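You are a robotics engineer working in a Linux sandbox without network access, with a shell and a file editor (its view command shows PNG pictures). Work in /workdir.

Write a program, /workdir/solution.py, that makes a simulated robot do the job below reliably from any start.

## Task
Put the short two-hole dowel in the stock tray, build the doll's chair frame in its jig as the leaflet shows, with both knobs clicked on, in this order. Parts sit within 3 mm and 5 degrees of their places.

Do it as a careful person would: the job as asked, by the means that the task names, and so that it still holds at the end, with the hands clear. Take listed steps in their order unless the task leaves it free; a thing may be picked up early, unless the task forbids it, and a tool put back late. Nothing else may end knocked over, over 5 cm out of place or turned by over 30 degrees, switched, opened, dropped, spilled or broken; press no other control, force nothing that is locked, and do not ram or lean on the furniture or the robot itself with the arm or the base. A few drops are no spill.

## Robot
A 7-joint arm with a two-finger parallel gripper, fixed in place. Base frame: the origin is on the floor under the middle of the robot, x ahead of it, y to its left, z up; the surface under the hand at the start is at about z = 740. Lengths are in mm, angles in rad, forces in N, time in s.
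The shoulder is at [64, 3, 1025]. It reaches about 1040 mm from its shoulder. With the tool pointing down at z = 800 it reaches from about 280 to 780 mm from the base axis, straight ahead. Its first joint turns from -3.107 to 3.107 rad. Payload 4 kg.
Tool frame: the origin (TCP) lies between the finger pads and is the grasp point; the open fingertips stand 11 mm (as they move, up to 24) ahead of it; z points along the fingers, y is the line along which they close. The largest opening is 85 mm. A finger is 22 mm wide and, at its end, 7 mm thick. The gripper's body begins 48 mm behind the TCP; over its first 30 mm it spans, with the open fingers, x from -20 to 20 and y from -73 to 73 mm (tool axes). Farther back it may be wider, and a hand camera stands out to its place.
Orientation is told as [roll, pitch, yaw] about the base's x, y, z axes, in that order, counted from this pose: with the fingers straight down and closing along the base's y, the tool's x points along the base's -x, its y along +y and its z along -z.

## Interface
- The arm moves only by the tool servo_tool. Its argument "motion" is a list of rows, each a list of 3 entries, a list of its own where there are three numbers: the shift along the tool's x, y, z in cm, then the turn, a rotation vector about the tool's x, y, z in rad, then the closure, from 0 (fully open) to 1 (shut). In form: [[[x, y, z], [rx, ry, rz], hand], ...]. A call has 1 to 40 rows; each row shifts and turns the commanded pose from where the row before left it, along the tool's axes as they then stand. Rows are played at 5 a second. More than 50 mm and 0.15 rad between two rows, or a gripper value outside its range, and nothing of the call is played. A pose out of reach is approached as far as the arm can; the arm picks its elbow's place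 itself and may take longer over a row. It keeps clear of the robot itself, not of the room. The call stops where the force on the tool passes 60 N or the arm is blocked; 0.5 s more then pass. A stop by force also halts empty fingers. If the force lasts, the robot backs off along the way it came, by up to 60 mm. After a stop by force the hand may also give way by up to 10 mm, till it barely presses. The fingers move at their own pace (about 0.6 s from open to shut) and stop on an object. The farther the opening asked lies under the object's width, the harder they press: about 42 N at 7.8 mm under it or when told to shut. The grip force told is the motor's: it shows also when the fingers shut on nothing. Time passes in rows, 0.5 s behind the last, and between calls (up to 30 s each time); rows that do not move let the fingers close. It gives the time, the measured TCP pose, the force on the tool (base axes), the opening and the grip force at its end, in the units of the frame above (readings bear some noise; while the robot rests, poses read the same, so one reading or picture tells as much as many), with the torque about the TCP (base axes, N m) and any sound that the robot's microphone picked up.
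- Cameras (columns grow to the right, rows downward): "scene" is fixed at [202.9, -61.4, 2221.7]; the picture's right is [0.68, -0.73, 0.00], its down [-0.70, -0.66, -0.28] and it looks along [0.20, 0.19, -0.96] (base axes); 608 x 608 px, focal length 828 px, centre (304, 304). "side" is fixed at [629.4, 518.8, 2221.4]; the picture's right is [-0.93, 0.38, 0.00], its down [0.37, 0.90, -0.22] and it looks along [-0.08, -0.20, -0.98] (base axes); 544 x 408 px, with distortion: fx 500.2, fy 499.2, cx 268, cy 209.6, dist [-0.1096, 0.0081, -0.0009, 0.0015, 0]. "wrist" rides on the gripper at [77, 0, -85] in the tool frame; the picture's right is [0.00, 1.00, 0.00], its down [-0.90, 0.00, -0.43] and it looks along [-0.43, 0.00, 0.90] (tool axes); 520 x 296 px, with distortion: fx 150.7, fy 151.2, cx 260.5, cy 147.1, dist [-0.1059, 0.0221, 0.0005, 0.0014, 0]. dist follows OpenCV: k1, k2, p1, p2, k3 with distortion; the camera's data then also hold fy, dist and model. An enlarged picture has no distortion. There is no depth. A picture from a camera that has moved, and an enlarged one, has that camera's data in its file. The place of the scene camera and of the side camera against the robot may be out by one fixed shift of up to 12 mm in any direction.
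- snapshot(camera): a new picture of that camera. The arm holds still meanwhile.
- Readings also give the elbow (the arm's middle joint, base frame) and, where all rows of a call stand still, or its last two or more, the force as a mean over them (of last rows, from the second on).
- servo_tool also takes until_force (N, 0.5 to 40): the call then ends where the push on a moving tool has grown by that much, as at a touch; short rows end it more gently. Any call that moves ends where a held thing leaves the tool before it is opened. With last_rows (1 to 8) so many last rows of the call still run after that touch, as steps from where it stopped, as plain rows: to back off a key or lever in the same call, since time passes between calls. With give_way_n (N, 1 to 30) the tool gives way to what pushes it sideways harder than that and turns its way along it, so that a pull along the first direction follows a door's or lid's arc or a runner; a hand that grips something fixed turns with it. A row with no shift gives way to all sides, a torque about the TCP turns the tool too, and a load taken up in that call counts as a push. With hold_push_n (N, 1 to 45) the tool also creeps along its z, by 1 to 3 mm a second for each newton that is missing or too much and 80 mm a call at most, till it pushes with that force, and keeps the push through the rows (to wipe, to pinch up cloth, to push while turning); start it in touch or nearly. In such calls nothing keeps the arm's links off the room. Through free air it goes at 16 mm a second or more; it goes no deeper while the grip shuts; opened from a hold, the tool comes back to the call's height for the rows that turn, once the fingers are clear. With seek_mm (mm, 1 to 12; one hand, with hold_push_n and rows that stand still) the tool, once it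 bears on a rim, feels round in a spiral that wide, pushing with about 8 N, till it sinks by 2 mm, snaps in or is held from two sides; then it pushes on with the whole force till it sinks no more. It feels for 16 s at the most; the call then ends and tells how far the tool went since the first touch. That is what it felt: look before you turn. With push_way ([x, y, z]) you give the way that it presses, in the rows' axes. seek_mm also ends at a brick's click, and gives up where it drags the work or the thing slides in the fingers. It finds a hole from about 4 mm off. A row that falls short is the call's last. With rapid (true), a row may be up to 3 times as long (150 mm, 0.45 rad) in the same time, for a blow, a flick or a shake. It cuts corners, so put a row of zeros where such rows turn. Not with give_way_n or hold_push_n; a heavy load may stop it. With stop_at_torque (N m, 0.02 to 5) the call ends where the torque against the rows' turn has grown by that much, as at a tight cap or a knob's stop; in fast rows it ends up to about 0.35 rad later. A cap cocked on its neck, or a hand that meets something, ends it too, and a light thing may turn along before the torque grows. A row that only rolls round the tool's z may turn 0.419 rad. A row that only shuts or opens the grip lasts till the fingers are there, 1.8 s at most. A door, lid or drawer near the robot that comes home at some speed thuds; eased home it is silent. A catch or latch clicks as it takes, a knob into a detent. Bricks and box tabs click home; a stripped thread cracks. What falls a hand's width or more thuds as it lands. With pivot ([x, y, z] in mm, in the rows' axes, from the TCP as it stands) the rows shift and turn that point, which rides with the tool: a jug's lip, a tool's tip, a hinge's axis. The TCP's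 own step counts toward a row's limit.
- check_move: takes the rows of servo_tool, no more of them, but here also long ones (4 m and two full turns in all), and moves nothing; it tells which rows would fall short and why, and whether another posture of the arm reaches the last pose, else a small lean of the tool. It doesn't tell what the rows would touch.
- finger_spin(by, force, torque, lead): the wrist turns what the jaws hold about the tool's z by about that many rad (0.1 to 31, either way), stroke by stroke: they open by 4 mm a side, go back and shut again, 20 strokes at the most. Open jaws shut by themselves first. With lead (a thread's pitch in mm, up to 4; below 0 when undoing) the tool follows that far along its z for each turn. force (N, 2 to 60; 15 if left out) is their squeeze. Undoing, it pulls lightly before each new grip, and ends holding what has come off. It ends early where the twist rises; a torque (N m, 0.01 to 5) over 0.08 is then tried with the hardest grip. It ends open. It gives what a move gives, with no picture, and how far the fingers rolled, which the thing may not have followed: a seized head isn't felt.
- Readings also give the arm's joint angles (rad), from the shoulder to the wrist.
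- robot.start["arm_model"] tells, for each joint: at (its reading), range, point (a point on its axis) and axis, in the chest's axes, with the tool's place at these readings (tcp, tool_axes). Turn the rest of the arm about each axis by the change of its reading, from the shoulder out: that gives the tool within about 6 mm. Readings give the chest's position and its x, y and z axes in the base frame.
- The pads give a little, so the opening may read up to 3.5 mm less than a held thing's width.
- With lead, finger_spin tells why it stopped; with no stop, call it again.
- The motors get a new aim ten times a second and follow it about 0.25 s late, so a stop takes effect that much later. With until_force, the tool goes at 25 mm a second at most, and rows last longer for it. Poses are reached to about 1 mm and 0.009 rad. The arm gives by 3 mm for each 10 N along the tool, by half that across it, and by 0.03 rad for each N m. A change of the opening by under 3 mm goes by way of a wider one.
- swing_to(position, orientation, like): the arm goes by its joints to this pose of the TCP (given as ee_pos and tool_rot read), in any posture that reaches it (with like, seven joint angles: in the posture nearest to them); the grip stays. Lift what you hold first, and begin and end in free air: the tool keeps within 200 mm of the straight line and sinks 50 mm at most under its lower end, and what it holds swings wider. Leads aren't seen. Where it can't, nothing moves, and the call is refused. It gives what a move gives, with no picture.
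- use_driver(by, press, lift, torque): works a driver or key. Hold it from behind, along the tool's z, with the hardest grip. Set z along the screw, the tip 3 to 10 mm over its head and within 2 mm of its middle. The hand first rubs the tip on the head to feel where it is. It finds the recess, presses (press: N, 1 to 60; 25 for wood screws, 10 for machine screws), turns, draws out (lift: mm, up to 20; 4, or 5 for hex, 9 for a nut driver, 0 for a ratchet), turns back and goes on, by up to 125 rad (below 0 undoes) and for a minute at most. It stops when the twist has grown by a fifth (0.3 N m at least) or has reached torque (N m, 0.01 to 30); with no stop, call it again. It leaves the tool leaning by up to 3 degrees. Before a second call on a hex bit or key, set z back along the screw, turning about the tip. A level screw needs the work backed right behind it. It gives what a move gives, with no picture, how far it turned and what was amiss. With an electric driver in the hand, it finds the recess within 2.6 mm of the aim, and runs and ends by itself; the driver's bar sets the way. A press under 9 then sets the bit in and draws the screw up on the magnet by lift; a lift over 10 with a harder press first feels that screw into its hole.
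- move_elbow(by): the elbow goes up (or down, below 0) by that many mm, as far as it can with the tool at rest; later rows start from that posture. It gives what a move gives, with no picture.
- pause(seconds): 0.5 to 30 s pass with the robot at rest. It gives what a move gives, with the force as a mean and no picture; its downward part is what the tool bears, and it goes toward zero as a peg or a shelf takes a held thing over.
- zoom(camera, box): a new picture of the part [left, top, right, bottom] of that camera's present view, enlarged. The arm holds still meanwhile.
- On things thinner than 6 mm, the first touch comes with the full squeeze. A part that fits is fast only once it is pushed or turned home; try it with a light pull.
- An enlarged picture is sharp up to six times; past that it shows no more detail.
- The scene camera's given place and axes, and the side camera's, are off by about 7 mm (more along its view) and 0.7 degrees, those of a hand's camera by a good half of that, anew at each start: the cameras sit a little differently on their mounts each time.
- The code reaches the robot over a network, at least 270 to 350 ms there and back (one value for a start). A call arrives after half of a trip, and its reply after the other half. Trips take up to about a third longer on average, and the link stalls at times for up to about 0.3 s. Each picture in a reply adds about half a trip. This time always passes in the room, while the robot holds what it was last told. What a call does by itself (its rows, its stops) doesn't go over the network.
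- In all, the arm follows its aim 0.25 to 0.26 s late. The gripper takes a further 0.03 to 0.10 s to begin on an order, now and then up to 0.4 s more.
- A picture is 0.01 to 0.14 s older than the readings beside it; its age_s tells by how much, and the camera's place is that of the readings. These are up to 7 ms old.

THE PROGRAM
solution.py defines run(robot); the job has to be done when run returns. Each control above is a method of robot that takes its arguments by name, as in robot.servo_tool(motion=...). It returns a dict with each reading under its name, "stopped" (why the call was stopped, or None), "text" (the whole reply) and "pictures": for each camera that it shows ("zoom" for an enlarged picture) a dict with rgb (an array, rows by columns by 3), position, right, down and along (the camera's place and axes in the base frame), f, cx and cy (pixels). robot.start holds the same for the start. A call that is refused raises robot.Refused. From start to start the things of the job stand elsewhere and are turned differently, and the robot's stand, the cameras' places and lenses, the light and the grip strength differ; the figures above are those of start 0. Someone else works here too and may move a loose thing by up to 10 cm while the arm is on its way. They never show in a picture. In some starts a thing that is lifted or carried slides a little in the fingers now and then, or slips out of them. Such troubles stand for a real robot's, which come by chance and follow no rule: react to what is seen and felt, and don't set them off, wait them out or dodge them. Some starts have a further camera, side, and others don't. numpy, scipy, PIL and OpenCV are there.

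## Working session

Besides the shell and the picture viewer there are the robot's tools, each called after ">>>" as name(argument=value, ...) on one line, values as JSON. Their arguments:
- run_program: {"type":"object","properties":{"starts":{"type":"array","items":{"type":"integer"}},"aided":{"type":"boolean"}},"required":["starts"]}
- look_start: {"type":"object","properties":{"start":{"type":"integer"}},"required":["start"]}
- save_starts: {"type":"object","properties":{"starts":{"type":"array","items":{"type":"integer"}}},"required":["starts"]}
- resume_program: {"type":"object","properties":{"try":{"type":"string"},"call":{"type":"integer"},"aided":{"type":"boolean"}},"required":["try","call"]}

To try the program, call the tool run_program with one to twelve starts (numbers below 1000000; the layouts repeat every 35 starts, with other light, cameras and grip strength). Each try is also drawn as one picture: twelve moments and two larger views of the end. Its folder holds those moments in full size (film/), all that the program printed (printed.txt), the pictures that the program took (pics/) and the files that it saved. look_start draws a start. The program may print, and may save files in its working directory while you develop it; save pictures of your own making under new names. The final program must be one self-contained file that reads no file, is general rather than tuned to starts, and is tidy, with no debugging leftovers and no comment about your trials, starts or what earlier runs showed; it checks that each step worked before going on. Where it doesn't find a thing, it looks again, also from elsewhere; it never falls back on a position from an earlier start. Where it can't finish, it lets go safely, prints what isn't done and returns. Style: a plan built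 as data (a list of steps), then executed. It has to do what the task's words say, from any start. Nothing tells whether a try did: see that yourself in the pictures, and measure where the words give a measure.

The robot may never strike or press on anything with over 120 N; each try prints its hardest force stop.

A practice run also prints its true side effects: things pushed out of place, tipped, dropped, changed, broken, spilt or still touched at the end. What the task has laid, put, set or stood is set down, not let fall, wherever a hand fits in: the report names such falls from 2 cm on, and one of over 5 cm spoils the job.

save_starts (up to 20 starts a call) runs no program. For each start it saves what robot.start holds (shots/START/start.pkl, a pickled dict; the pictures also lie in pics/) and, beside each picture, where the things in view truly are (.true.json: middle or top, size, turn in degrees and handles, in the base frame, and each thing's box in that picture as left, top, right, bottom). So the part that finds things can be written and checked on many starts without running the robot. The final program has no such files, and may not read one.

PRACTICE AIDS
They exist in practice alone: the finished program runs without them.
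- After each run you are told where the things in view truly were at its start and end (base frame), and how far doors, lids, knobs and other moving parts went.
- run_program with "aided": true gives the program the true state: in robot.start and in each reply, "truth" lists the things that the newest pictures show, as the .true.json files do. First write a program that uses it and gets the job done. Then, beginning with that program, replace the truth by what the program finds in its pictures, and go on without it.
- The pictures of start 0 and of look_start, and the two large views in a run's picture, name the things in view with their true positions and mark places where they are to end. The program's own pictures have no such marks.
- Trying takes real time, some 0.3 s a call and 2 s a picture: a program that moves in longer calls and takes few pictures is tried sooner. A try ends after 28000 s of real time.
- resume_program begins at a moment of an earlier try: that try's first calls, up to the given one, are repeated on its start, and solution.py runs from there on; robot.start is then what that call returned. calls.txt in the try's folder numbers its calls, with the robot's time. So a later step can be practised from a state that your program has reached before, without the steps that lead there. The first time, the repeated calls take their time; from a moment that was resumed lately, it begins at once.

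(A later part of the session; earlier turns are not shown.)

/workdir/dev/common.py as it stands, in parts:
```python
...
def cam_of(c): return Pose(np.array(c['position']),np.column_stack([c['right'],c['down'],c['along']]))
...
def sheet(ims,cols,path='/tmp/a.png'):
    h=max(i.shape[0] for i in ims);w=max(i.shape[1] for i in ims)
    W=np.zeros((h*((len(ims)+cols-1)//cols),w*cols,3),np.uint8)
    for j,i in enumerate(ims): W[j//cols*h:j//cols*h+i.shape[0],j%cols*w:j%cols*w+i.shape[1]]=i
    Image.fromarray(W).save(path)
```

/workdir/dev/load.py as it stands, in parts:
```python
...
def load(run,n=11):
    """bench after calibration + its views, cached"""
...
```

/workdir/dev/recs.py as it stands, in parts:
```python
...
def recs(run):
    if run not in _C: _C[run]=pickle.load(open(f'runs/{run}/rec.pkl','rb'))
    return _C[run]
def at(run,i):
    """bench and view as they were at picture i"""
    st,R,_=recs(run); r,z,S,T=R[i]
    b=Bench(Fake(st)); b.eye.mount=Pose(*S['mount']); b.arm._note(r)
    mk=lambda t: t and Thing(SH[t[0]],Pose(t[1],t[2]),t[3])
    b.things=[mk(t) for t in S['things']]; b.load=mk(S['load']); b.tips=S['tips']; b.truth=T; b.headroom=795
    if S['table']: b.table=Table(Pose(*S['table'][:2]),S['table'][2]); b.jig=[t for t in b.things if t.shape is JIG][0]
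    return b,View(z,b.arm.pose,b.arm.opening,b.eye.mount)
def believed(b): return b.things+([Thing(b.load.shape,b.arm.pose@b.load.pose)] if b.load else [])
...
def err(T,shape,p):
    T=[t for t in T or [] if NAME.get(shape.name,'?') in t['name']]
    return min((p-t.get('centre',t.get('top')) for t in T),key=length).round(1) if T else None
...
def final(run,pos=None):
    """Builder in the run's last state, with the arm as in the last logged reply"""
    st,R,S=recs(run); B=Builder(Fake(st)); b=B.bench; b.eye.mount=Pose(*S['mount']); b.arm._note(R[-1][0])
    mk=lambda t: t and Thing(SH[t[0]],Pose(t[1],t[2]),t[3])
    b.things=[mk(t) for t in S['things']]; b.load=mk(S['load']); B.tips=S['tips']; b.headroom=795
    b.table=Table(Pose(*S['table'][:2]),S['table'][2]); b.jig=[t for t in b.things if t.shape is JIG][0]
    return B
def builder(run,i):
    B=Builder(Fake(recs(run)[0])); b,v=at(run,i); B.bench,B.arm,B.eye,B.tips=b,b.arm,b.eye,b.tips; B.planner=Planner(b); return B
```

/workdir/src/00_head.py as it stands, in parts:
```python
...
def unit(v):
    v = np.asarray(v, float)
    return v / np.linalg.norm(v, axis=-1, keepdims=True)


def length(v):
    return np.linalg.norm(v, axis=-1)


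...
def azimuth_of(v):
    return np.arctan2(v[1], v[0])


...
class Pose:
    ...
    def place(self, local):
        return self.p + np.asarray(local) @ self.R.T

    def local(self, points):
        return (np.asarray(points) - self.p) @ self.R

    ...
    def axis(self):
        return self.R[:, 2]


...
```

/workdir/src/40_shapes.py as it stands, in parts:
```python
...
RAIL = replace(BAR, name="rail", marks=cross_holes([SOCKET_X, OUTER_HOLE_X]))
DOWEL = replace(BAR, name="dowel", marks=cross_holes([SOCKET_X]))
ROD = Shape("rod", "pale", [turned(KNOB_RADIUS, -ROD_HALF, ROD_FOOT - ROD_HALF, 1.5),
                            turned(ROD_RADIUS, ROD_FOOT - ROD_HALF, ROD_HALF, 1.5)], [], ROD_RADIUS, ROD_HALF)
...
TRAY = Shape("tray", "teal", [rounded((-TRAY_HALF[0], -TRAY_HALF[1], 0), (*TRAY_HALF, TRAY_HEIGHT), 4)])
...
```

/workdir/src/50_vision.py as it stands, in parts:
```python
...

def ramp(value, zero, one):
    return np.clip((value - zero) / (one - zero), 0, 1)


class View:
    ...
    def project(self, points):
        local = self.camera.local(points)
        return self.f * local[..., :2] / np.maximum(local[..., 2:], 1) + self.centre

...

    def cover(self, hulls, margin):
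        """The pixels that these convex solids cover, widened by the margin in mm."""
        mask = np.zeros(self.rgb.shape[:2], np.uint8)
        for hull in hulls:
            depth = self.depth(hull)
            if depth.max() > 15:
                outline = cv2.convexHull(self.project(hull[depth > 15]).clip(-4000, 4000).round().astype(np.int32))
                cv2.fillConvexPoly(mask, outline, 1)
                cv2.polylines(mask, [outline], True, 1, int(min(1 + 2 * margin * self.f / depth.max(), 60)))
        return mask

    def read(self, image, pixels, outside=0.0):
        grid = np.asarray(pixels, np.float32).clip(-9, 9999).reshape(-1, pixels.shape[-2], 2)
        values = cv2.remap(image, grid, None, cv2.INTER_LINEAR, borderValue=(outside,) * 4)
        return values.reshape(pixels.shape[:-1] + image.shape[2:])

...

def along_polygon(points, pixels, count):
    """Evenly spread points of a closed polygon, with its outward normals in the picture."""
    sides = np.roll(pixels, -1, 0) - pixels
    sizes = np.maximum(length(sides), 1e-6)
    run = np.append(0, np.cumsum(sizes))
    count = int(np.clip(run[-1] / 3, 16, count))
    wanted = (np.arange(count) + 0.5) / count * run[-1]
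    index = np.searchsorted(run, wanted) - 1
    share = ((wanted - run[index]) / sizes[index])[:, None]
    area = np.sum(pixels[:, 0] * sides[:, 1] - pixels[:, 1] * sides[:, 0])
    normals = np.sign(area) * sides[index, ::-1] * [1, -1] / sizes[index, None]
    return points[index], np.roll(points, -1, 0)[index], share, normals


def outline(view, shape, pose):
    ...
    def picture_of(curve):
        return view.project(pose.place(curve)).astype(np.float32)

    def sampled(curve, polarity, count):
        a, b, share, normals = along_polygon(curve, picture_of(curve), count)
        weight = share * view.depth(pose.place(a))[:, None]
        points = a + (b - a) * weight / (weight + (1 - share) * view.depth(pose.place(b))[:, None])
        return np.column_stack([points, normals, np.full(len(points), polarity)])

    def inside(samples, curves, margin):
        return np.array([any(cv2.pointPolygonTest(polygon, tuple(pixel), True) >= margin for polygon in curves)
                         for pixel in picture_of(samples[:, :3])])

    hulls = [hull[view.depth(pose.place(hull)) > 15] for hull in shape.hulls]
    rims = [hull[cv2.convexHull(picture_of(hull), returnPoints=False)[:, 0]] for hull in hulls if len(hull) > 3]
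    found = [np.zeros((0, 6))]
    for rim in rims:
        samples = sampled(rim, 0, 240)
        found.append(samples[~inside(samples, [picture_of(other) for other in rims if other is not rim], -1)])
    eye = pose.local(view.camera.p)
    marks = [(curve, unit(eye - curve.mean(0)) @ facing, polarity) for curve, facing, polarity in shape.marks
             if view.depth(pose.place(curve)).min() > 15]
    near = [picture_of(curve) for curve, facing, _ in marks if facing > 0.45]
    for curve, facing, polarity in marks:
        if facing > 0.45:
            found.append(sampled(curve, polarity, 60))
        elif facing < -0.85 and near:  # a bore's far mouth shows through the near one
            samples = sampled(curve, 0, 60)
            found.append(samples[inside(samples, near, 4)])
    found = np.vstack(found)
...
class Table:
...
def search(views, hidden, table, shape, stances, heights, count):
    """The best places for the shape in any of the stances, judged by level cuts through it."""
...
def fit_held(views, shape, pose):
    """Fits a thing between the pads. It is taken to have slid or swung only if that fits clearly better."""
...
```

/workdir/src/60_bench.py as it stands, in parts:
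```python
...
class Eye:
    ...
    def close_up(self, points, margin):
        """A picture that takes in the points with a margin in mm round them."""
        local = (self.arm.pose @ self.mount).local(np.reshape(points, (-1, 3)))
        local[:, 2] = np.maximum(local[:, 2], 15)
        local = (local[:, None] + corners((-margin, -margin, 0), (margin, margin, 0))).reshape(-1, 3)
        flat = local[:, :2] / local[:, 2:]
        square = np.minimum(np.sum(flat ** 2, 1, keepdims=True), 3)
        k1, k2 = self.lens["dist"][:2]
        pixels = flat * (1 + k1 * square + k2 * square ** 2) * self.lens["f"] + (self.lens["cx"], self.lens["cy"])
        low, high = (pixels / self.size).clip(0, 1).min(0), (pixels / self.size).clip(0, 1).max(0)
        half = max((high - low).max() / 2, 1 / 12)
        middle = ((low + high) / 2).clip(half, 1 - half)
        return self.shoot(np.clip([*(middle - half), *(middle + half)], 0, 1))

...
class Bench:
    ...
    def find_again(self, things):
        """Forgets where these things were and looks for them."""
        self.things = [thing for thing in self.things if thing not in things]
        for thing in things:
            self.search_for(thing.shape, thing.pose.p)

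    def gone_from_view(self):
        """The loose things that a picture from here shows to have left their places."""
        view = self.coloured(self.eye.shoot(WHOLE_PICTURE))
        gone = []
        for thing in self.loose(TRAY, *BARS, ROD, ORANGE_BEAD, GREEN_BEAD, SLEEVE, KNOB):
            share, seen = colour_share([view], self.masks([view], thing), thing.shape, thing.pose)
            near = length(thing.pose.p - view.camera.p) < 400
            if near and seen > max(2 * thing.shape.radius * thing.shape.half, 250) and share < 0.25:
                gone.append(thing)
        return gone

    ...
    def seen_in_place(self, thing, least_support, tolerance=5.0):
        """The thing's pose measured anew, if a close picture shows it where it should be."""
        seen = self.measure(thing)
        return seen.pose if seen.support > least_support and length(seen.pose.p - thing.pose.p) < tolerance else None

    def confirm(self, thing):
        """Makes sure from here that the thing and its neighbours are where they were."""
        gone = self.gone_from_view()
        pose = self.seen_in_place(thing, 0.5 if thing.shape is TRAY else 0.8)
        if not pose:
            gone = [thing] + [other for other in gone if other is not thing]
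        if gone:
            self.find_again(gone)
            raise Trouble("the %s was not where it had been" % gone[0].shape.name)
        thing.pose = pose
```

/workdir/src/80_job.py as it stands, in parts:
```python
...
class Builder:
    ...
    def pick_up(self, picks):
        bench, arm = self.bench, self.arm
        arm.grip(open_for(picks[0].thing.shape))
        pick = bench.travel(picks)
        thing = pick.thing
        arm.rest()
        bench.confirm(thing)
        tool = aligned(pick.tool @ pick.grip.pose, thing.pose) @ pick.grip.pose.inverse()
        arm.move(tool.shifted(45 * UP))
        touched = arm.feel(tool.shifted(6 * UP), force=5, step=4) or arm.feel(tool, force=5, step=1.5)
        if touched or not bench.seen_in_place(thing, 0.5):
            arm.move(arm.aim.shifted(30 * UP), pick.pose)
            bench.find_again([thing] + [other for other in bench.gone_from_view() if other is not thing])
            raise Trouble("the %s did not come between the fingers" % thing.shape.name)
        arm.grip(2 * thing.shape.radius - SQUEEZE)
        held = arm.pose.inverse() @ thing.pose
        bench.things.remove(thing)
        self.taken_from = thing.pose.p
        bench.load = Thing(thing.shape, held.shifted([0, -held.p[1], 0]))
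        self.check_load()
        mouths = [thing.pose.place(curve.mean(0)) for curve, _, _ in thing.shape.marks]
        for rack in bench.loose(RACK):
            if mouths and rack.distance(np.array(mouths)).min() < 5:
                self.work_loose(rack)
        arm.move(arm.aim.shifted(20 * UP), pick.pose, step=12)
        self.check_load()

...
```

```bash
cd /workdir && cat dev/common.py dev/load.py; ls shots/16 shots/16/pics; python - <<'E'
import cv2,glob,numpy as np
ims=[]
for s in (16,20,29,2):
    im=cv2.imread(glob.glob(f'shots/{s}/pics/*scene.png')[0]); cv2.putText(im,str(s),(5,25),0,1,(0,255,255),2); ims.append(im)
cv2.imwrite('/tmp/a.png',np.vstack([np.hstack(ims[:2]),np.hstack(ims[2:])]))
E
```

```text
import pickle,sys,json,glob,time,os
from PIL import Image
os.chdir('/workdir')
for _f in sorted(glob.glob('/workdir/src/*.py')): exec(compile(open(_f).read(),_f,'exec'))
np.set_printoptions(precision=2,suppress=True,linewidth=170)
def truth(i):
    i%=35
    s=pickle.load(open(f'shots/{i}/start.pkl','rb'));T={}
    for c in s['pictures']:
        for t in json.load(open(f'shots/{i}/pics/000_{c}.true.json'))['things']:
            T[(t['name'],tuple(t.get('centre',t.get('top'))))]=t
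    return s,list(T.values())
def pose_of(r): return Pose(np.array(r['ee_pos']),Rotation.from_euler('xyz',r['tool_rot']).as_matrix()@DOWNWARD)
def cam_of(c): return Pose(np.array(c['position']),np.column_stack([c['right'],c['down'],c['along']]))
def draw(view,things,s=2,col=(255,0,0),im=None):
    if im is None:
        im=cv2.resize(view.rgb,None,fx=s,fy=s,interpolation=cv2.INTER_CUBIC)
        cs,_=cv2.findContours(cv2.resize(view.hidden,None,fx=s,fy=s),cv2.RETR_LIST,cv2.CHAIN_APPROX_SIMPLE); cv2.drawContours(im,cs,-1,(0,120,255),1)
    for t in things:
        P,n,pol=outline(view,t.shape,t.pose)
        for u in (view.project(t.pose.place(P))+0.5)*s-0.5:
            if abs(u).max()<5000: cv2.circle(im,(int(round(u[0]*16)),int(round(u[1]*16))),10,col,-1,cv2.LINE_AA,4)
    return im
def sheet(ims,cols,path='/tmp/a.png'):
    h=max(i.shape[0] for i in ims);w=max(i.shape[1] for i in ims)
    W=np.zeros((h*((len(ims)+cols-1)//cols),w*cols,3),np.uint8)
    for j,i in enumerate(ims): W[j//cols*h:j//cols*h+i.shape[0],j%cols*w:j%cols*w+i.shape[1]]=i
    Image.fromarray(W).save(path)
exec(open('/workdir/dev/common.py').read())
class Fake:
    def __init__(s,st): s.start=st
def load(run,n=11):
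    """bench after calibration + its views, cached"""
    st,REC,_=pickle.load(open(f'runs/{run}/rec.pkl','rb'))
    b=Bench(Fake(st));m0=b.eye.mount
    V=[View(z,pose_of(r),r['grip_width'],m0) for r,z in REC[:n]]
    c=f'/tmp/cal_{run}.pkl'
    if not os.path.exists(c):
        sc=st['pictures']['scene'];eye,along=sc['position'],sc['along'];near=eye+along*(740-eye[2])/along[2]
        for v in V[:2]: v.learn_colours(Table(Pose(near, np.eye(3)), np.array([220, 220])).grid(0, 10),v.hidden)
        b.table=T=find_table(V[:2],near,b.arm.kin.shoulder)
        L=find_leaflet(V[:2],T);b.things=[Thing(LEAFLET,L)]
        b.jig=Thing(JIG,locate(V[:2],b.masks(V[:2]),T,T,JIG))
        for v in V[2:]: b.coloured(v)
        b.calibrate(V)
        pickle.dump([(P.p,P.R) for P in (T.pose,L,b.jig.pose,b.eye.mount)]+[T.half],open(c,'wb'))
    *P,half=pickle.load(open(c,'rb'));T,L,J,b.eye.mount=[Pose(*p) for p in P]
    b.table=Table(T,half);b.jig=Thing(JIG,J,True);b.things=[Thing(LEAFLET,L),b.jig]
    for v in V: v.mount_camera(b.eye.mount); b.coloured(v)
    b.REC=REC
    return b,V

def stocked(run):
    b,V=load(run);c=f'/tmp/stock_{run}.pkl';S={s.name:s for s in (TRAY,BAR,RAIL,DOWEL,ROD,RACK,ORANGE_BEAD,GREEN_BEAD,SLEEVE,KNOB)}
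    if not os.path.exists(c):
        b.take_stock(V,b.table);pickle.dump([(t.shape.name,t.pose.p,t.pose.R) for t in b.things[2:]],open(c,'wb'))
    else: b.things+=[Thing(S[n],Pose(p,R)) for n,p,R in pickle.load(open(c,'rb'))]
    b.headroom=795
    return b,V
shots/16:
pics
start.pkl

shots/16/pics:
000_scene.json
000_scene.png
000_scene.true.json
000_side.json
000_side.png
000_side.true.json
000_wrist.json
000_wrist.png
000_wrist.true.json
```

View /tmp/a.png

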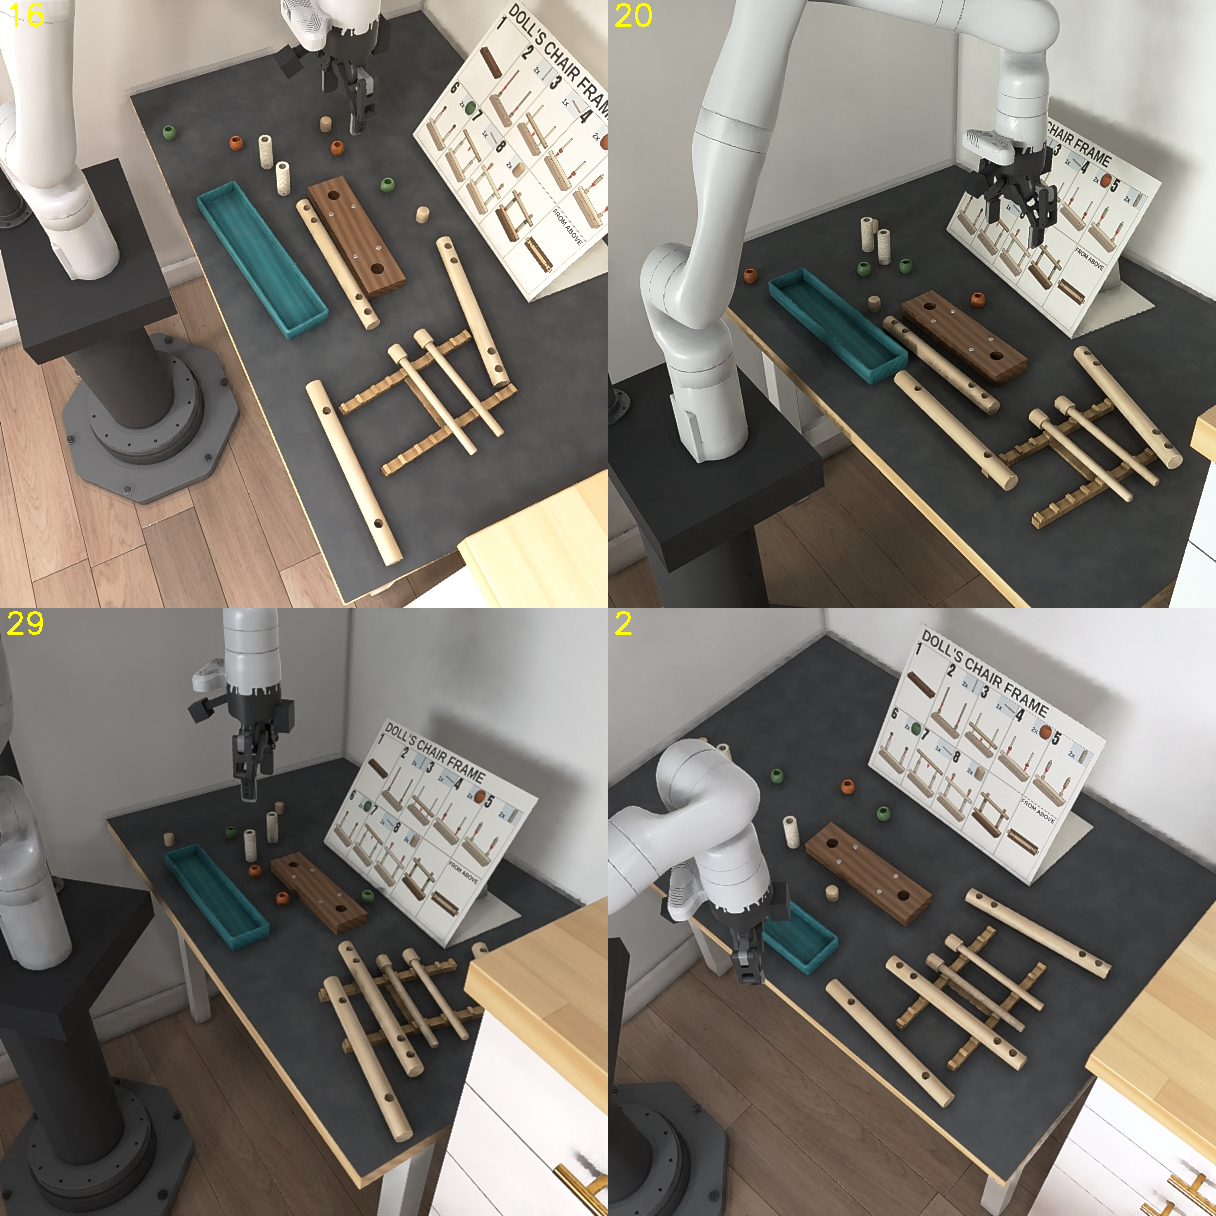

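```bash
cd /workdir && python - <<'E'
import re
p='src/50_vision.py'; s=open(p).read()
s=s.replace('''    def cover(self, hulls, margin):
        """The pixels that these convex solids cover, widened by the margin in mm."""
        mask = np.zeros(self.rgb.shape[:2], np.uint8)
        for hull in hulls:
            depth = self.depth(hull)
            if depth.max() > 15:
                outline = cv2.convexHull(self.project(hull[depth > 15]).clip(-4000, 4000).round().astype(np.int32))
                cv2.fillConvexPoly(mask, outline, 1)
                cv2.polylines(mask, [outline], True, 1, int(min(1 + 2 * margin * self.f / depth.max(), 60)))
        return mask
''','''    def in_sight(self, hull):
        """The corners of that part of a convex solid which lies in the picture or just beside it."""
        size = np.array(self.rgb.shape[1::-1])
        (left, top), (right, bottom) = (np.array([-0.25 * size, 1.25 * size]) - self.centre) / self.f
        for inward in np.array([(1, 0, -left), (-1, 0, right), (0, 1, -top), (0, -1, bottom)]):
            side = (hull - self.camera.p) @ self.camera.R @ inward - 1
            if (side > 0).all():
                continue
            if not (side > 0).any():
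                return hull[:0]
            sides = ConvexHull(hull, qhull_options="QJ").simplices
            a, b = np.vstack([sides[:, :2], sides[:, 1:], sides[:, ::2]]).T
            a, b = np.unique([a, b], axis=1)[:, (side[np.unique([a, b], axis=1)] > 0).sum(0) == 1]
            hull = np.vstack([hull[side > 0], hull[a] + (hull[b] - hull[a]) * (side[a] / (side[a] - side[b]))[:, None]])
        return hull

    def cover(self, hulls, margin):
        """The pixels that these convex solids cover, widened by the margin in mm."""
        mask = np.zeros(self.rgb.shape[:2], np.uint8)
        for hull in hulls:
            depth = self.depth(hull)
            if depth.max() > 15:
                outline = cv2.convexHull(self.project(hull[depth > 15]).clip(-4000, 4000).round().astype(np.int32))
                cv2.fillConvexPoly(mask, outline, 1)
                cv2.polylines(mask, [outline], True, 1, int(min(1 + 2 * margin * self.f / depth.max(), 60)))
        return mask
''')
E
cat > /tmp/t.py <<'E'
exec(open('/workdir/dev/recs.py').read())
for run,i in (('020_start29',None),('020_start16',35)):
    B=final(run) if i is None else builder(run,i); b=B.bench
    print(run,'table',b.table.pose.p,b.table.half,np.degrees(azimuth_of(b.table.pose.R[:,0])),'load',b.load and b.load.shape.name)
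    for t in believed(b): print('  ',t.shape.name,b.table.pose.local(t.pose.p),(t.pose.axis@b.table.pose.R), 'r',length((t.pose.p-b.arm.kin.shoulder)[:2]).round())
E
python /tmp/t.py; grep -n "pick_up\|carry_to\|< travel Hold" runs/020_start29/log.txt | head -5 | cut -c1-250;  grep -n "pick_up\|carry_to\|< travel Hold" runs/020_start16/log.txt | head -22 | cut -c1-250
```

```text
020_start29 table [546.56 339.06 740.21] [520. 340.] -45.075600515919355 load None
   leaflet [52. 40.  0.] [0. 0. 1.] r 643.0
   jig [  3.11 -76.08   0.  ] [0. 0. 1.] r 519.0
   tray [ -96.16 -256.84   -0.  ] [0. 0. 1.] r 327.0
   rail [ 320.44 -162.82   24.5 ] [-0.97  0.23 -0.  ] r 597.0
   rail [423.64  15.28  12.5 ] [-0.88  0.47 -0.  ] r 798.0
   rod [347.26 -64.56  18.  ] [ 0.97 -0.23 -0.  ] r 687.0
   rod [ 335.37 -113.98   18.  ] [ 0.97 -0.23 -0.  ] r 643.0
   rack [ 330.66 -116.72    0.  ] [0. 0. 1.] r 638.0
   orange bead [  -8.35 -147.35   11.  ] [0. 0. 1.] r 447.0
   orange bead [-121.88 -149.31   11.  ] [ 0. -0.  1.] r 435.0
   green bead [-292.11 -122.58   11.  ] [ 0. -0.  1.] r 498.0
   green bead [73.23  0.37 11.  ] [ 0. -0.  1.] r 610.0
   sleeve [-185.44 -126.07   34.  ] [0. 0. 1.] r 465.0
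   sleeve [-227.54  -48.32   34.  ] [ 0. -0.  1.] r 550.0
   knob [-336.63   30.98   12.  ] [ 0. -0.  1.] r 657.0
   knob [-337.79 -256.28   12.  ] [0. 0. 1.] r 403.0
020_start16 table [ 581.47 -157.03  739.73] [530. 345.] -90.28031730020378 load None
   leaflet [ 22. 131.   0.] [0. 0. 1.] r 677.0
   jig [ -6.32 -81.8    0.  ] [0. 0. 1.] r 465.0
   tray [ -30.92 -252.68    0.  ] [-0. -0.  1.] r 297.0
   rail [204.81  29.7   12.56] [-0.98  0.19 -0.  ] r 659.0
   rail [  31.05 -135.46   12.5 ] [-1.   -0.02  0.  ] r 429.0
   rack [ 317.69 -106.32    0.  ] [0. 0. 1.] r 629.0
   orange bead [-210.37  -20.33   11.  ] [ 0. -0.  1.] r 505.0
   orange bead [-302.79 -196.98   11.  ] [ 0. -0.  1.] r 358.0
   green bead [-384.66 -308.86   11.  ] [ 0. -0.  1.] r 314.0
   green bead [-86.75  25.73  11.  ] [ 0. -0.  1.] r 552.0
   sleeve [-161.06 -154.09   34.  ] [0. 0. 1.] r 368.0
   sleeve [-235.47 -158.8    34.  ] [0. 0. 1.] r 372.0
   knob [ 1.95 51.53 12.  ] [-0. -0.  1.] r 595.0
   knob [-278.28  -15.02   12.  ] [ 0. -0.  1.] r 522.0
   rail or dowel [ -30.92 -252.68   17.5 ] [-0.99 -0.14 -0.  ] r 297.0
   rod [ 81.68 -81.4  107.  ] [0. 0. 1.] r 500.0
   rod [-94.32 -82.2  107.  ] [0. 0. 1.] r 444.0
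71:  83.5 #38       > pick_up  [882]
75: 118.4 #40         < travel Hold(lean 90 roll 0 p[-6.  0. 14.] tilt 5 yroll 0 cost 5.4 q[-0.2  0.9  0.   1.1 -0.1  1.2 -0.8]) 
95: 131.6 #49       > carry_to  [72] 80.0
98: 131.6 #49       ! carry_to there is no clear way to go
104: 131.6 #49       > carry_to  [72] 80.0
72:  86.5 #39       > pick_up  [664]
76: 120.9 #41         < travel Hold(lean 90 roll 0 p[ 6.  0. 14.] tilt 0 yroll 0 cost 5.4 q[-1.1  0.8  0.   1.3  0.   1.  -0.5]) 
96: 134.6 #50       > carry_to  [72] 80.0
99: 138.2 #51         < travel Hold(lean -90 roll -0 p[ 6.5  0.  15.1] tilt 0 yroll -0 cost 4.0 q[-0.4  0.3  0.   2.3 -0.   0.6 -1. ]) 
101: 139.6 #52       < carry_to Pose([ 328.4 -124.1  757.2] ax[-13.4  99.1  -0. ]) 
146: 161.7 #65       > pick_up  [286]
150: 181.6 #67         < travel Hold(lean 85 roll 0 p[10.   0.   8.1] tilt 5 yroll 0 cost 2.4 q[-0.8  1.1  0.   0.7 -0.1  1.4 -0.6]) 
169: 195.0 #76       > carry_to  [36] 146.0
174: 207.6 #79         < travel Hold(lean 85 roll -1 p[9.6 0.  8.3] tilt 85 yroll 0 cost 0.8 q[-1.4  1.1 -0.5  1.5 -0.9  1.5  2.4]) 
176: 209.0 #80       < carry_to Pose([ 499.7 -238.3  846.7] ax[  0.  -0. 100.]) 
212: 235.5 #95       > pick_up  [146]
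216: 245.6 #97         < travel Hold(lean 85 roll 0 p[10.   0.  18.6] tilt 5 yroll 0 cost 3.9 q[-0.9  1.   0.   0.9 -0.   1.3 -0.5]) 
235: 258.7 #106      > carry_to  [36] 146.0
242: 275.8 #110        < travel Hold(lean 85 roll -1 p[10.9  0.  19.3] tilt 85 yroll -0 cost 0.7 q[-0.9  0.8  0.   2.   1.8 -1.6 -0.3]) 
244: 277.2 #111      < carry_to Pose([499.7 -62.3 846.7] ax[ -0.  -0. 100.]) 
285: 306.8 #127      > pick_up  [8]
289: 319.8 #129        < travel Hold(lean 98 roll 16 p[ 0.   0.  19.5] tilt 15 yroll 13 cost 5.4 q[-0.5  1.2  0.   0.4  0.2  1.7 -1.3]) 
308: 332.8 #138      > carry_to  [4] 204.0
311: 332.8 #138      ! carry_to there is no clear way to go
316: 332.8 #138      > carry_to  [4] 204.0
319: 332.8 #138      ! carry_to there is no clear way to go
324: 332.8 #138      > carry_to  [4] 204.0
```

```bash
cd /workdir && cat > /tmp/t.py <<'E'
exec(open('/workdir/dev/recs.py').read())
ims=[]
for run in ['016_start%d'%i for i in (0,2,4,7,8,9,10,11,12,16,20,29)]:
    st,R,S=recs(run); T=Table(Pose(*S['table'][:2]),S['table'][2]); c=st['pictures']['scene']; im=c['rgb'].copy(); C=cam_of(c)
    def pr(P):
        l=C.local(T.pose.place(P)); return tuple((c['f']*l[:2]/l[2]+[c['cx'],c['cy']]).round().astype(int))
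    hx,hy=T.half
    for a,b_ in (((hx,-hy,0),(hx,hy,0)),((-hx,-hy,0),(-hx,hy,0)),((-hx,hy,0),(hx,hy,0)),((-hx,-hy,0),(hx,-hy,0))): cv2.line(im,pr(a),pr(b_),(0,255,0),1)
    for d,col in ((0,(255,0,0)),(50,(255,0,255)),(100,(0,0,255))): cv2.line(im,pr((hx+d,-hy,280)),pr((hx+d,hy,280)),col,1)
    cv2.putText(im,run[9:]+' %d %d'%tuple(T.half),(5,25),0,.8,(255,255,0),2); ims.append(cv2.resize(im,(400,400),interpolation=cv2.INTER_AREA))
sheet(ims,4)
E
python /tmp/t.py
```

```text
(no output)
```

View /tmp/a.png

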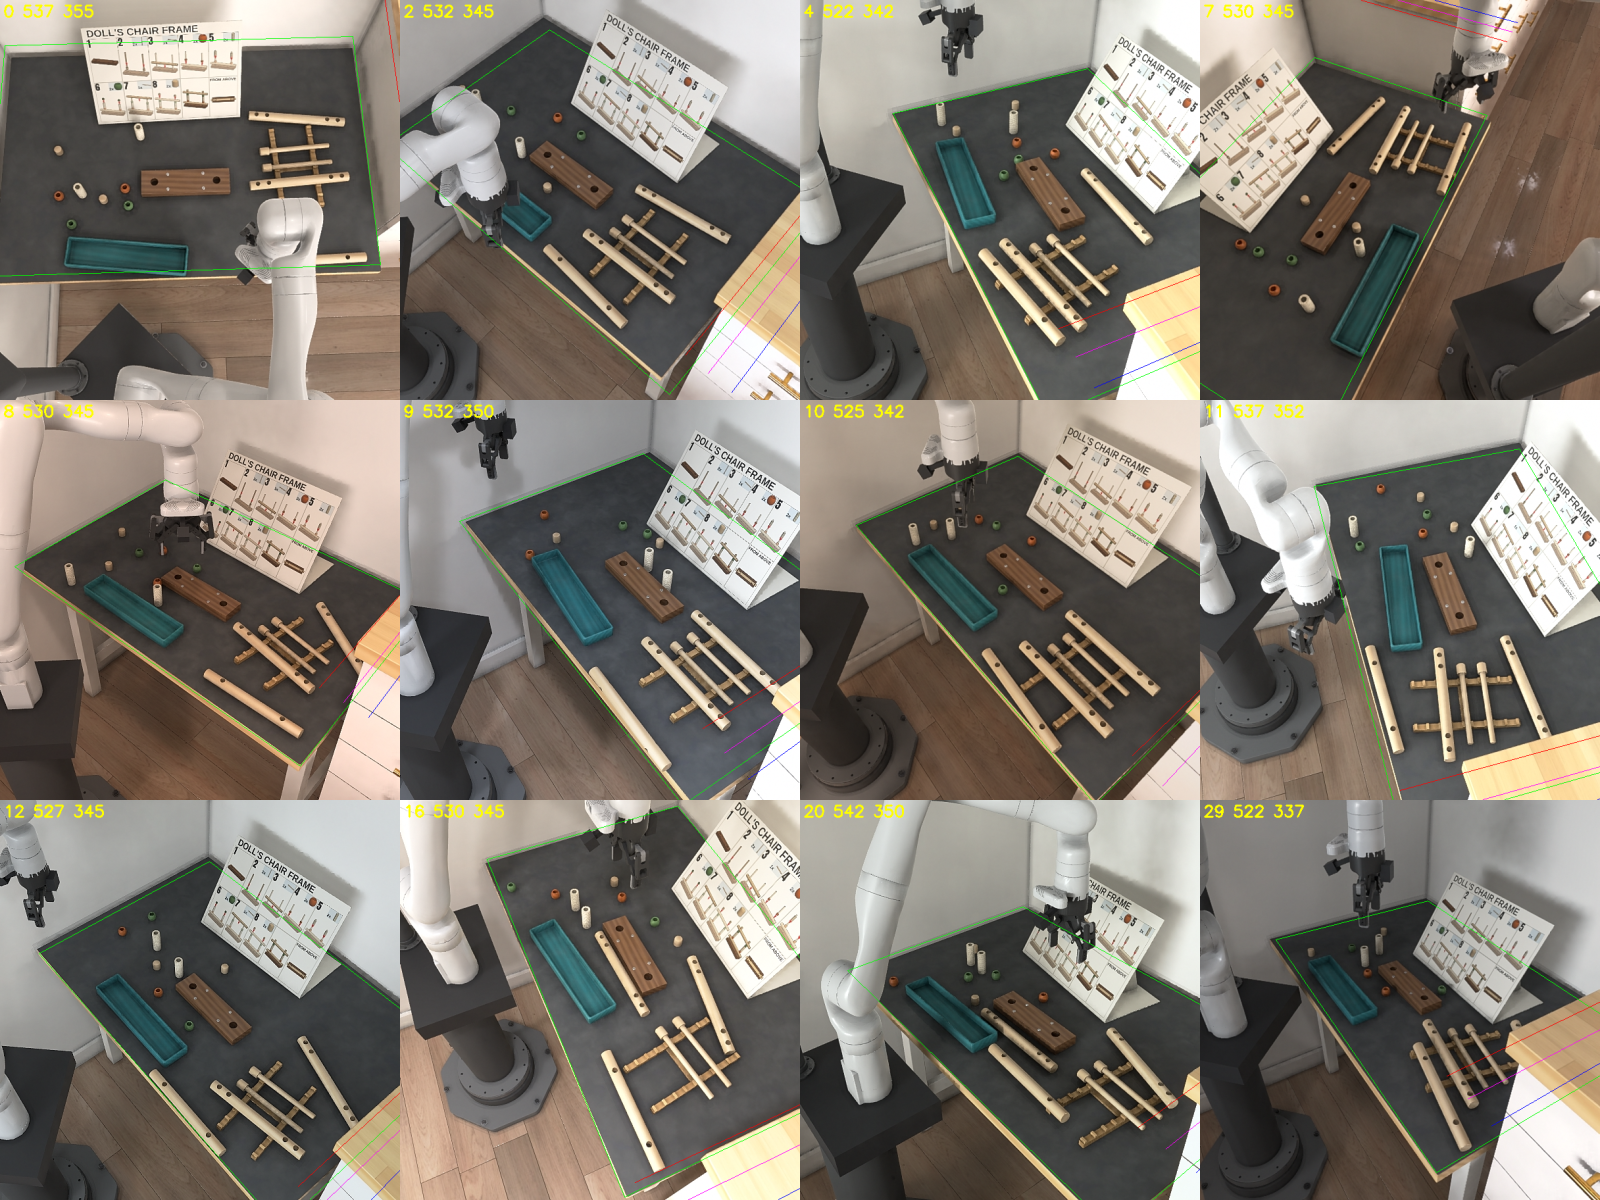

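```bash
cd /workdir && cat > /tmp/t.py <<'E'
exec(open('/workdir/dev/recs.py').read())
A=np.zeros((3,3));y=np.zeros(3);rays=[]
for i,px in ((29,(465,367)),(2,(482,450)),(16,(458,545)),(20,(582,432))):
    st,R,S=recs('016_start%d'%i); T=Table(Pose(*S['table'][:2]),S['table'][2]); c=st['pictures']['scene']; C=cam_of(c)
    d=unit(C.R@[(px[0]-c['cx'])/c['f'],(px[1]-c['cy'])/c['f'],1])@T.pose.R; o=T.pose.local(C.p)
    M=np.eye(3)-np.outer(d,d);A+=M;y+=M@o;rays.append((o,d)); print(i,T.half,o,[ (o+d*(h-o[2])/d[2]).round() for h in (160,280)])
p=np.linalg.solve(A,y);print(p,[length(np.cross(p-o,d)).round() for o,d in rays])
E
python /tmp/t.py; S=1 RAW=1 C=2 python dev/recs.py 016_start29 0 1 9 10; python -c "
from PIL import Image
im=Image.open('/tmp/a.png');im.resize((im.width*3//2,im.height*3//2),Image.BICUBIC).save('/tmp/a.png')"
```

```text
29 [522.5 337.5] [ 827.16 -598.52  734.78] [array([ 430., -110.,  160.]), array([ 513., -212.,  280.])]
2 [532.5 345. ] [ 627.59 -682.38 1263.66] [array([ 494., -157.,  160.]), array([ 509., -214.,  280.])]
16 [530. 345.] [ 568.21 -415.39  925.03] [array([ 534., -208.,  160.]), array([ 540., -240.,  280.])]
20 [542.5 350. ] [ 835.93 -840.8   902.97] [array([ 469., -106.,  160.]), array([ 528., -225.,  280.])]
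[ 529.51 -236.1   301.34] [np.float64(5.0), np.float64(20.0), np.float64(15.0), np.float64(10.0)]
```

View /tmp/a.png

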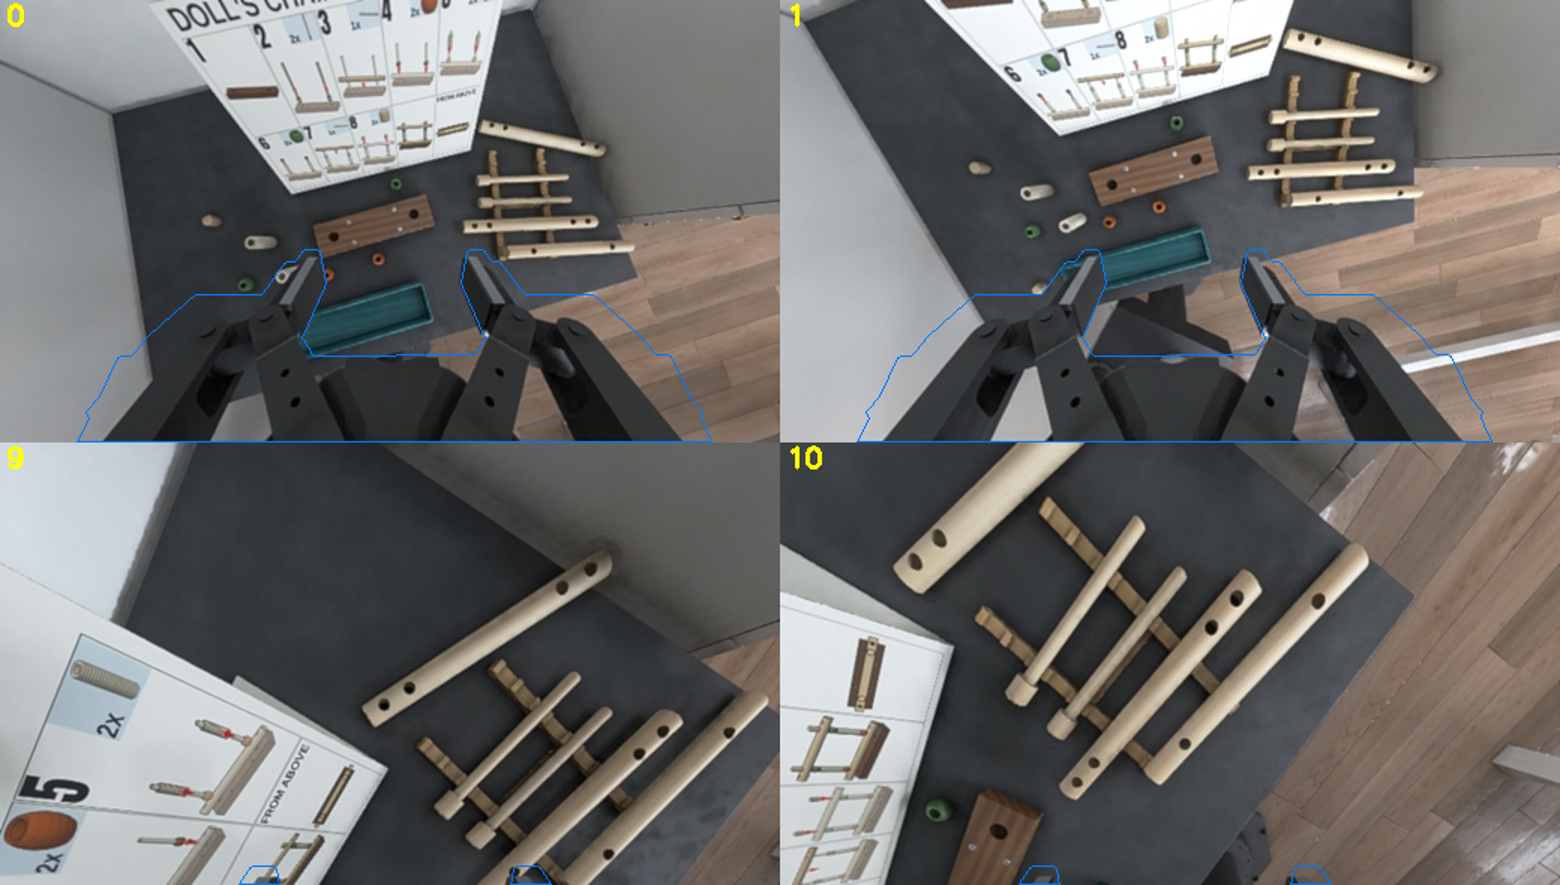

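```bash
cd /workdir && python - <<'E'
p='src/50_vision.py'; s=open(p).read()
s=s.replace('''    def cover(self, hulls, margin):
        """The pixels that these convex solids cover, widened by the margin in mm."""
        mask = np.zeros(self.rgb.shape[:2], np.uint8)
        for hull in hulls:
            depth = self.depth(hull)
            if depth.max() > 15:
                outline = cv2.convexHull(self.project(hull[depth > 15]).clip(-4000, 4000).round().astype(np.int32))
                cv2.fillConvexPoly(mask, outline, 1)
                cv2.polylines(mask, [outline], True, 1, int(min(1 + 2 * margin * self.f / depth.max(), 60)))
        return mask
''','''    def ahead(self, hull):
        """Points that span the part of a convex solid which is in front of the camera."""
        depth = self.depth(hull) - NEAREST
        front, back = depth > 0, depth <= 0
        share = depth[front, None] / (depth[front, None] - depth[back])
        cuts = hull[front, None] + share[..., None] * (hull[back] - hull[front, None])
        return np.vstack([hull[front], cuts.reshape(-1, 3)])

    def shows(self, pixels, margin):
        return (np.abs(pixels - (np.array(self.rgb.shape[1::-1]) - 1) / 2) < np.add(self.rgb.shape[1::-1], margin) / 2).all(-1)

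    def cover(self, hulls, margin):
        """The pixels that these convex solids cover, widened by the margin in mm."""
        mask = np.zeros(self.rgb.shape[:2], np.uint8)
        for hull in filter(len, map(self.ahead, hulls)):
            outline = cv2.convexHull(self.project(hull).clip(-3e4, 3e4).round().astype(np.int32))
            cv2.fillConvexPoly(mask, outline, 1)
            cv2.polylines(mask, [outline], True, 1, int(min(1 + 2 * margin * self.f / self.depth(hull).max(), 60)))
        return mask
''')
s=s.replace('''    def shows(self, pixels, margin):
        return (np.abs(pixels - (np.array(self.rgb.shape[1::-1]) - 1) / 2) < np.add(self.rgb.shape[1::-1], margin) / 2).all(-1)

''','')
s=s.replace('''def ramp(value, zero, one):''','''NEAREST = 15.0  # what is nearer to the camera is left out


def ramp(value, zero, one):''')
s=s.replace('''def along_polygon(points, pixels, count):
    """Evenly spread points of a closed polygon, with its outward normals in the picture."""
    sides = np.roll(pixels, -1, 0) - pixels
    sizes = np.maximum(length(sides), 1e-6)
    run = np.append(0, np.cumsum(sizes))
    count = int(np.clip(run[-1] / 3, 16, count))
    wanted = (np.arange(count) + 0.5) / count * run[-1]
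    index = np.searchsorted(run, wanted) - 1
    share = ((wanted - run[index]) / sizes[index])[:, None]
    area = np.sum(pixels[:, 0] * sides[:, 1] - pixels[:, 1] * sides[:, 0])
    normals = np.sign(area) * sides[index, ::-1] * [1, -1] / sizes[index, None]
    return points[index], np.roll(points, -1, 0)[index], share, normals
''','''def along_polygon(points, pixels, size, most):
    """Evenly spread points of a closed polygon in a picture of this size, with its outward normals."""
    sides = np.roll(pixels, -1, 0) - pixels
    sizes = np.maximum(length(sides), 1e-6)
    run = np.append(0, np.cumsum(sizes))
    count = int(max(run[-1] / 3, 16))
    wanted = (np.arange(count) + 0.5) / count * run[-1]
    index = np.searchsorted(run, wanted) - 1
    share = ((wanted - run[index]) / sizes[index])[:, None]
    shown = np.flatnonzero((np.abs((pixels[index] + share * sides[index]) / size - 0.5) < 0.5).all(1))
    shown = shown[np.linspace(0, len(shown) - 1, min(len(shown), most)).astype(int)]
    index, share = index[shown], share[shown]
    area = np.sum(pixels[:, 0] * sides[:, 1] - pixels[:, 1] * sides[:, 0])
    normals = np.sign(area) * sides[index, ::-1] * [1, -1] / sizes[index, None]
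    return points[index], np.roll(points, -1, 0)[index], share, normals
''')
s=s.replace('''    def sampled(curve, polarity, count):
        a, b, share, normals = along_polygon(curve, picture_of(curve), count)''','''    def sampled(curve, polarity, most):
        a, b, share, normals = along_polygon(curve, picture_of(curve), view.rgb.shape[1::-1], most)''')
s=s.replace('''                         for pixel in picture_of(samples[:, :3])])

    hulls = [hull[view.depth(pose.place(hull)) > 15] for hull in shape.hulls]''','''                         for pixel in picture_of(samples[:, :3])], bool)

    hulls = [pose.local(view.ahead(pose.place(hull))) for hull in shape.hulls]''')
s=s.replace("if view.depth(pose.place(curve)).min() > 15]","if view.depth(pose.place(curve)).min() > NEAREST]")
open(p,'w').write(s)
p='src/60_bench.py'; s=open(p).read()
s=s.replace("local[:, 2] = np.maximum(local[:, 2], 15)","local[:, 2] = np.maximum(local[:, 2], NEAREST)")
s=s.replace('''        gone = self.gone_from_view()
        pose = self.seen_in_place(thing, 0.5 if thing.shape is TRAY else 0.8)
        if not pose:
            gone = [thing] + [other for other in gone if other is not thing]
        if gone:''','''        gone = self.gone_from_view(but=thing)
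        pose = self.seen_in_place(thing, 0.5 if thing.shape is TRAY else 0.8)
        if not pose:
            gone.insert(0, thing)
        if gone:''')
s=s.replace('''    def gone_from_view(self):
        """The loose things that a picture from here shows to have left their places."""''','''    def gone_from_view(self, but):
        """The loose things, but for one, that a picture from here shows to have left their places."""''')
s=s.replace('''            if near and seen > max(2 * thing.shape.radius * thing.shape.half, 250) and share < 0.25:
                gone.append(thing)
        return gone''','''            if near and seen > max(2 * thing.shape.radius * thing.shape.half, 250) and share < 0.25:
                gone.append(thing)
        return [thing for thing in gone if thing is not but]''')
open(p,'w').write(s)
p='src/80_job.py'; s=open(p).read()
s=s.replace("bench.find_again([thing] + [other for other in bench.gone_from_view() if other is not thing])","bench.find_again([thing] + bench.gone_from_view(but=thing))")
open(p,'w').write(s)
E
cat > dev/heldall.py <<'E'
exec(open('/workdir/dev/recs.py').read())
import re
for run in sys.argv[1:]:
    L=open(f'runs/{run}/log.txt').read().split('\n')
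    for i,l in enumerate(L):
        if '> measure_load' in l:
            ids=[]
            for m in L[i+1:i+5]:
                if 'zoom rec' in m: ids.append(int(m.split()[-1]))
            old=[m for m in L[i+1:i+12] if '< fit_held' in m]
            b,_=at(run,ids[0])
            if b.load.shape in (ROD,RAIL,DOWEL) or os.environ.get('ALL'):
                V=[at(run,j)[1] for j in ids]; f=fit_held(V,b.load.shape,b.arm.pose@b.load.pose)
                po=np.array(re.search(r'Fit\(\[(.*?)\]',old[0])[1].split(),float)
                print(run,ids,b.load.shape.name,'sup %.2f n%d'%(f.support,f.count),'old',re.search(r'sup.*\)',old[0])[0],'d',f.pose.p-po,'err',err(b.truth,b.load.shape,f.pose.p))
E
python dev/heldall.py 015_start1 015_start3 015_start5 015_start6 020_start20 020_start16; grep -n "confirm\|rec" runs/020_start20/log.txt | sed -n 12,40p | cut -c1-150
```

```text
015_start1 [15] dowel sup 1.00 n174 old sup 1.00 n174) d [-0.    0.04 -0.03] err [-0.1 -0.4 -0.8]
015_start1 [19, 20] rod sup 0.96 n242 old sup 0.95 n215) d [-0.05 -0.25 -0.19] err [-0.3 -0.9 -1.8]
015_start1 [25, 26] rod sup 0.98 n250 old sup 0.98 n220) d [ 0.    0.   -0.03] err [-0.3  0.1 -0.7]
015_start1 [32, 33, 34] rail sup 0.91 n664 old sup 0.92 n378) d [-0.04 -0.01  0.  ] err [-0.6  0.4  0. ]
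015_start1 [76, 77, 78] rail sup 0.89 n556 old sup 0.95 n305) d [-0.22 -0.05  0.49] err [-0.   0.4  1.5]
015_start3 [15] dowel sup 1.00 n139 old sup 1.00 n139) d [0.01 0.05 0.03] err [-0.7 -0.1  0.1]
015_start3 [19, 20] rod sup 0.94 n183 old sup 0.95 n149) d [-0.03 -0.06 -0.  ] err [-0.1  0.4 -1. ]
015_start3 [25, 26] rod sup 0.87 n180 old sup 0.83 n145) d [-0.62  0.26 -0.51] err [-1.  -0.  -1.6]
015_start3 [32, 33, 34] rail sup 0.94 n472 old sup 0.94 n282) d [-0.02 -0.11  0.12] err [ 0.6 -0.   0.6]
015_start3 [88, 89, 90] rail sup 0.96 n479 old sup 0.97 n272) d [-0.01  0.02  0.13] err [-0.2  0.1  0.5]
015_start5 [15] dowel sup 1.00 n170 old sup 1.00 n151) d [-0.    0.05 -0.01] err [-0.2 -0.1  0.6]
015_start5 [19, 20] rod sup 0.96 n207 old sup 0.96 n194) d [-0.   -0.02 -0.07] err [-0.8 -0.5 -0.3]
015_start5 [25, 26] rod sup 0.93 n209 old sup 0.92 n194) d [-0.05 -0.08 -0.04] err [-0.  0. -1.]
015_start5 [37, 38, 39] rail sup 0.97 n595 old sup 0.97 n300) d [-0.05  0.03  0.06] err [-0.1  0.6  1.4]
015_start5 [91, 92, 93] rail sup 0.99 n661 old sup 0.99 n325) d [0.06 0.04 0.31] err [-0.4 -0.1  0.5]
015_start6 [15] dowel sup 1.00 n161 old sup 1.00 n145) d [-0.    0.    0.05] err [-0.6 -0.2  2.4]
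015_start6 [19, 20] rod sup 0.99 n224 old sup 0.99 n204) d [-0.04  0.01 -0.11] err [-0.1  0.5 -1.1]
015_start6 [25, 26] rod sup 0.96 n189 old sup 0.98 n168) d [ 0.   -0.08 -0.08] err [ 0.   0.1 -0.8]
015_start6 [27, 28] rod sup 0.99 n193 old sup 0.99 n175) d [ 0.03 -0.02 -0.  ] err [ 0.6  1.2 -0.8]
015_start6 [34, 35, 36] rail sup 0.96 n481 old sup 0.99 n287) d [0.03 0.01 0.13] err [ 0.4 -0.6  0. ]
015_start6 [83, 84, 85] rail sup 1.00 n425 old sup 1.00 n269) d [-0.11  0.02  0.05] err [-1.  -0.3 -0.2]
020_start16 [16] dowel sup 1.00 n165 old sup 1.00 n136) d [-0.02  0.02 -0.01] err [-0.7  0.8 -1.1]
020_start16 [21, 22] rod sup 0.98 n182 old sup 0.99 n150) d [0.09 0.03 0.04] err [ 0.5 -0.1 -0.6]
020_start16 [28, 29] rod sup 0.99 n208 old sup 0.99 n176) d [-0.01  0.02 -0.11] err [ 0.4 -0.1 -0.1]
76: 131.7 #40         > confirm  <dowel [ 339.4 -216.1  764. ]>
78: 131.7 #41             . zoom rec 11
81: 131.7 #42             . zoom rec 12
87: 139.2 #46           . zoom rec 13
91: 141.3 #48           . zoom rec 14
93: 144.0 #50           . zoom rec 15
99: 156.1 #56           . zoom rec 16
101: 158.9 #58           . zoom rec 17
107: 171.6 #64           . zoom rec 18
109: 174.5 #66           . zoom rec 19
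115: 186.9 #72           . zoom rec 20
117: 189.8 #74           . zoom rec 21
130: 201.8 #78       > confirm  <tray [348.6 117.6 740.2]>
132: 201.8 #79           . zoom rec 22
135: 201.8 #80           . zoom rec 23
143: 210.4 #83             . zoom rec 24
148: 214.6 #86             . zoom rec 25
153: 231.2 #89             . zoom rec 26
159: 238.7 #92             . zoom rec 27
164: 243.1 #95             . zoom rec 28
169: 248.7 #98             . zoom rec 29
174: 254.9 #101            . zoom rec 30
179: 260.7 #104            . zoom rec 31
184: 264.9 #107            . zoom rec 32
188: 264.9 #107      ! confirm the tray was not where it had been
190: 264.9 #107    > recover  put the two-hole dowel in the stock tray
191: 264.9 #107    < recover False 
198: 272.6 #110        . zoom rec 33
203: 278.9 #113        . zoom rec 34
```

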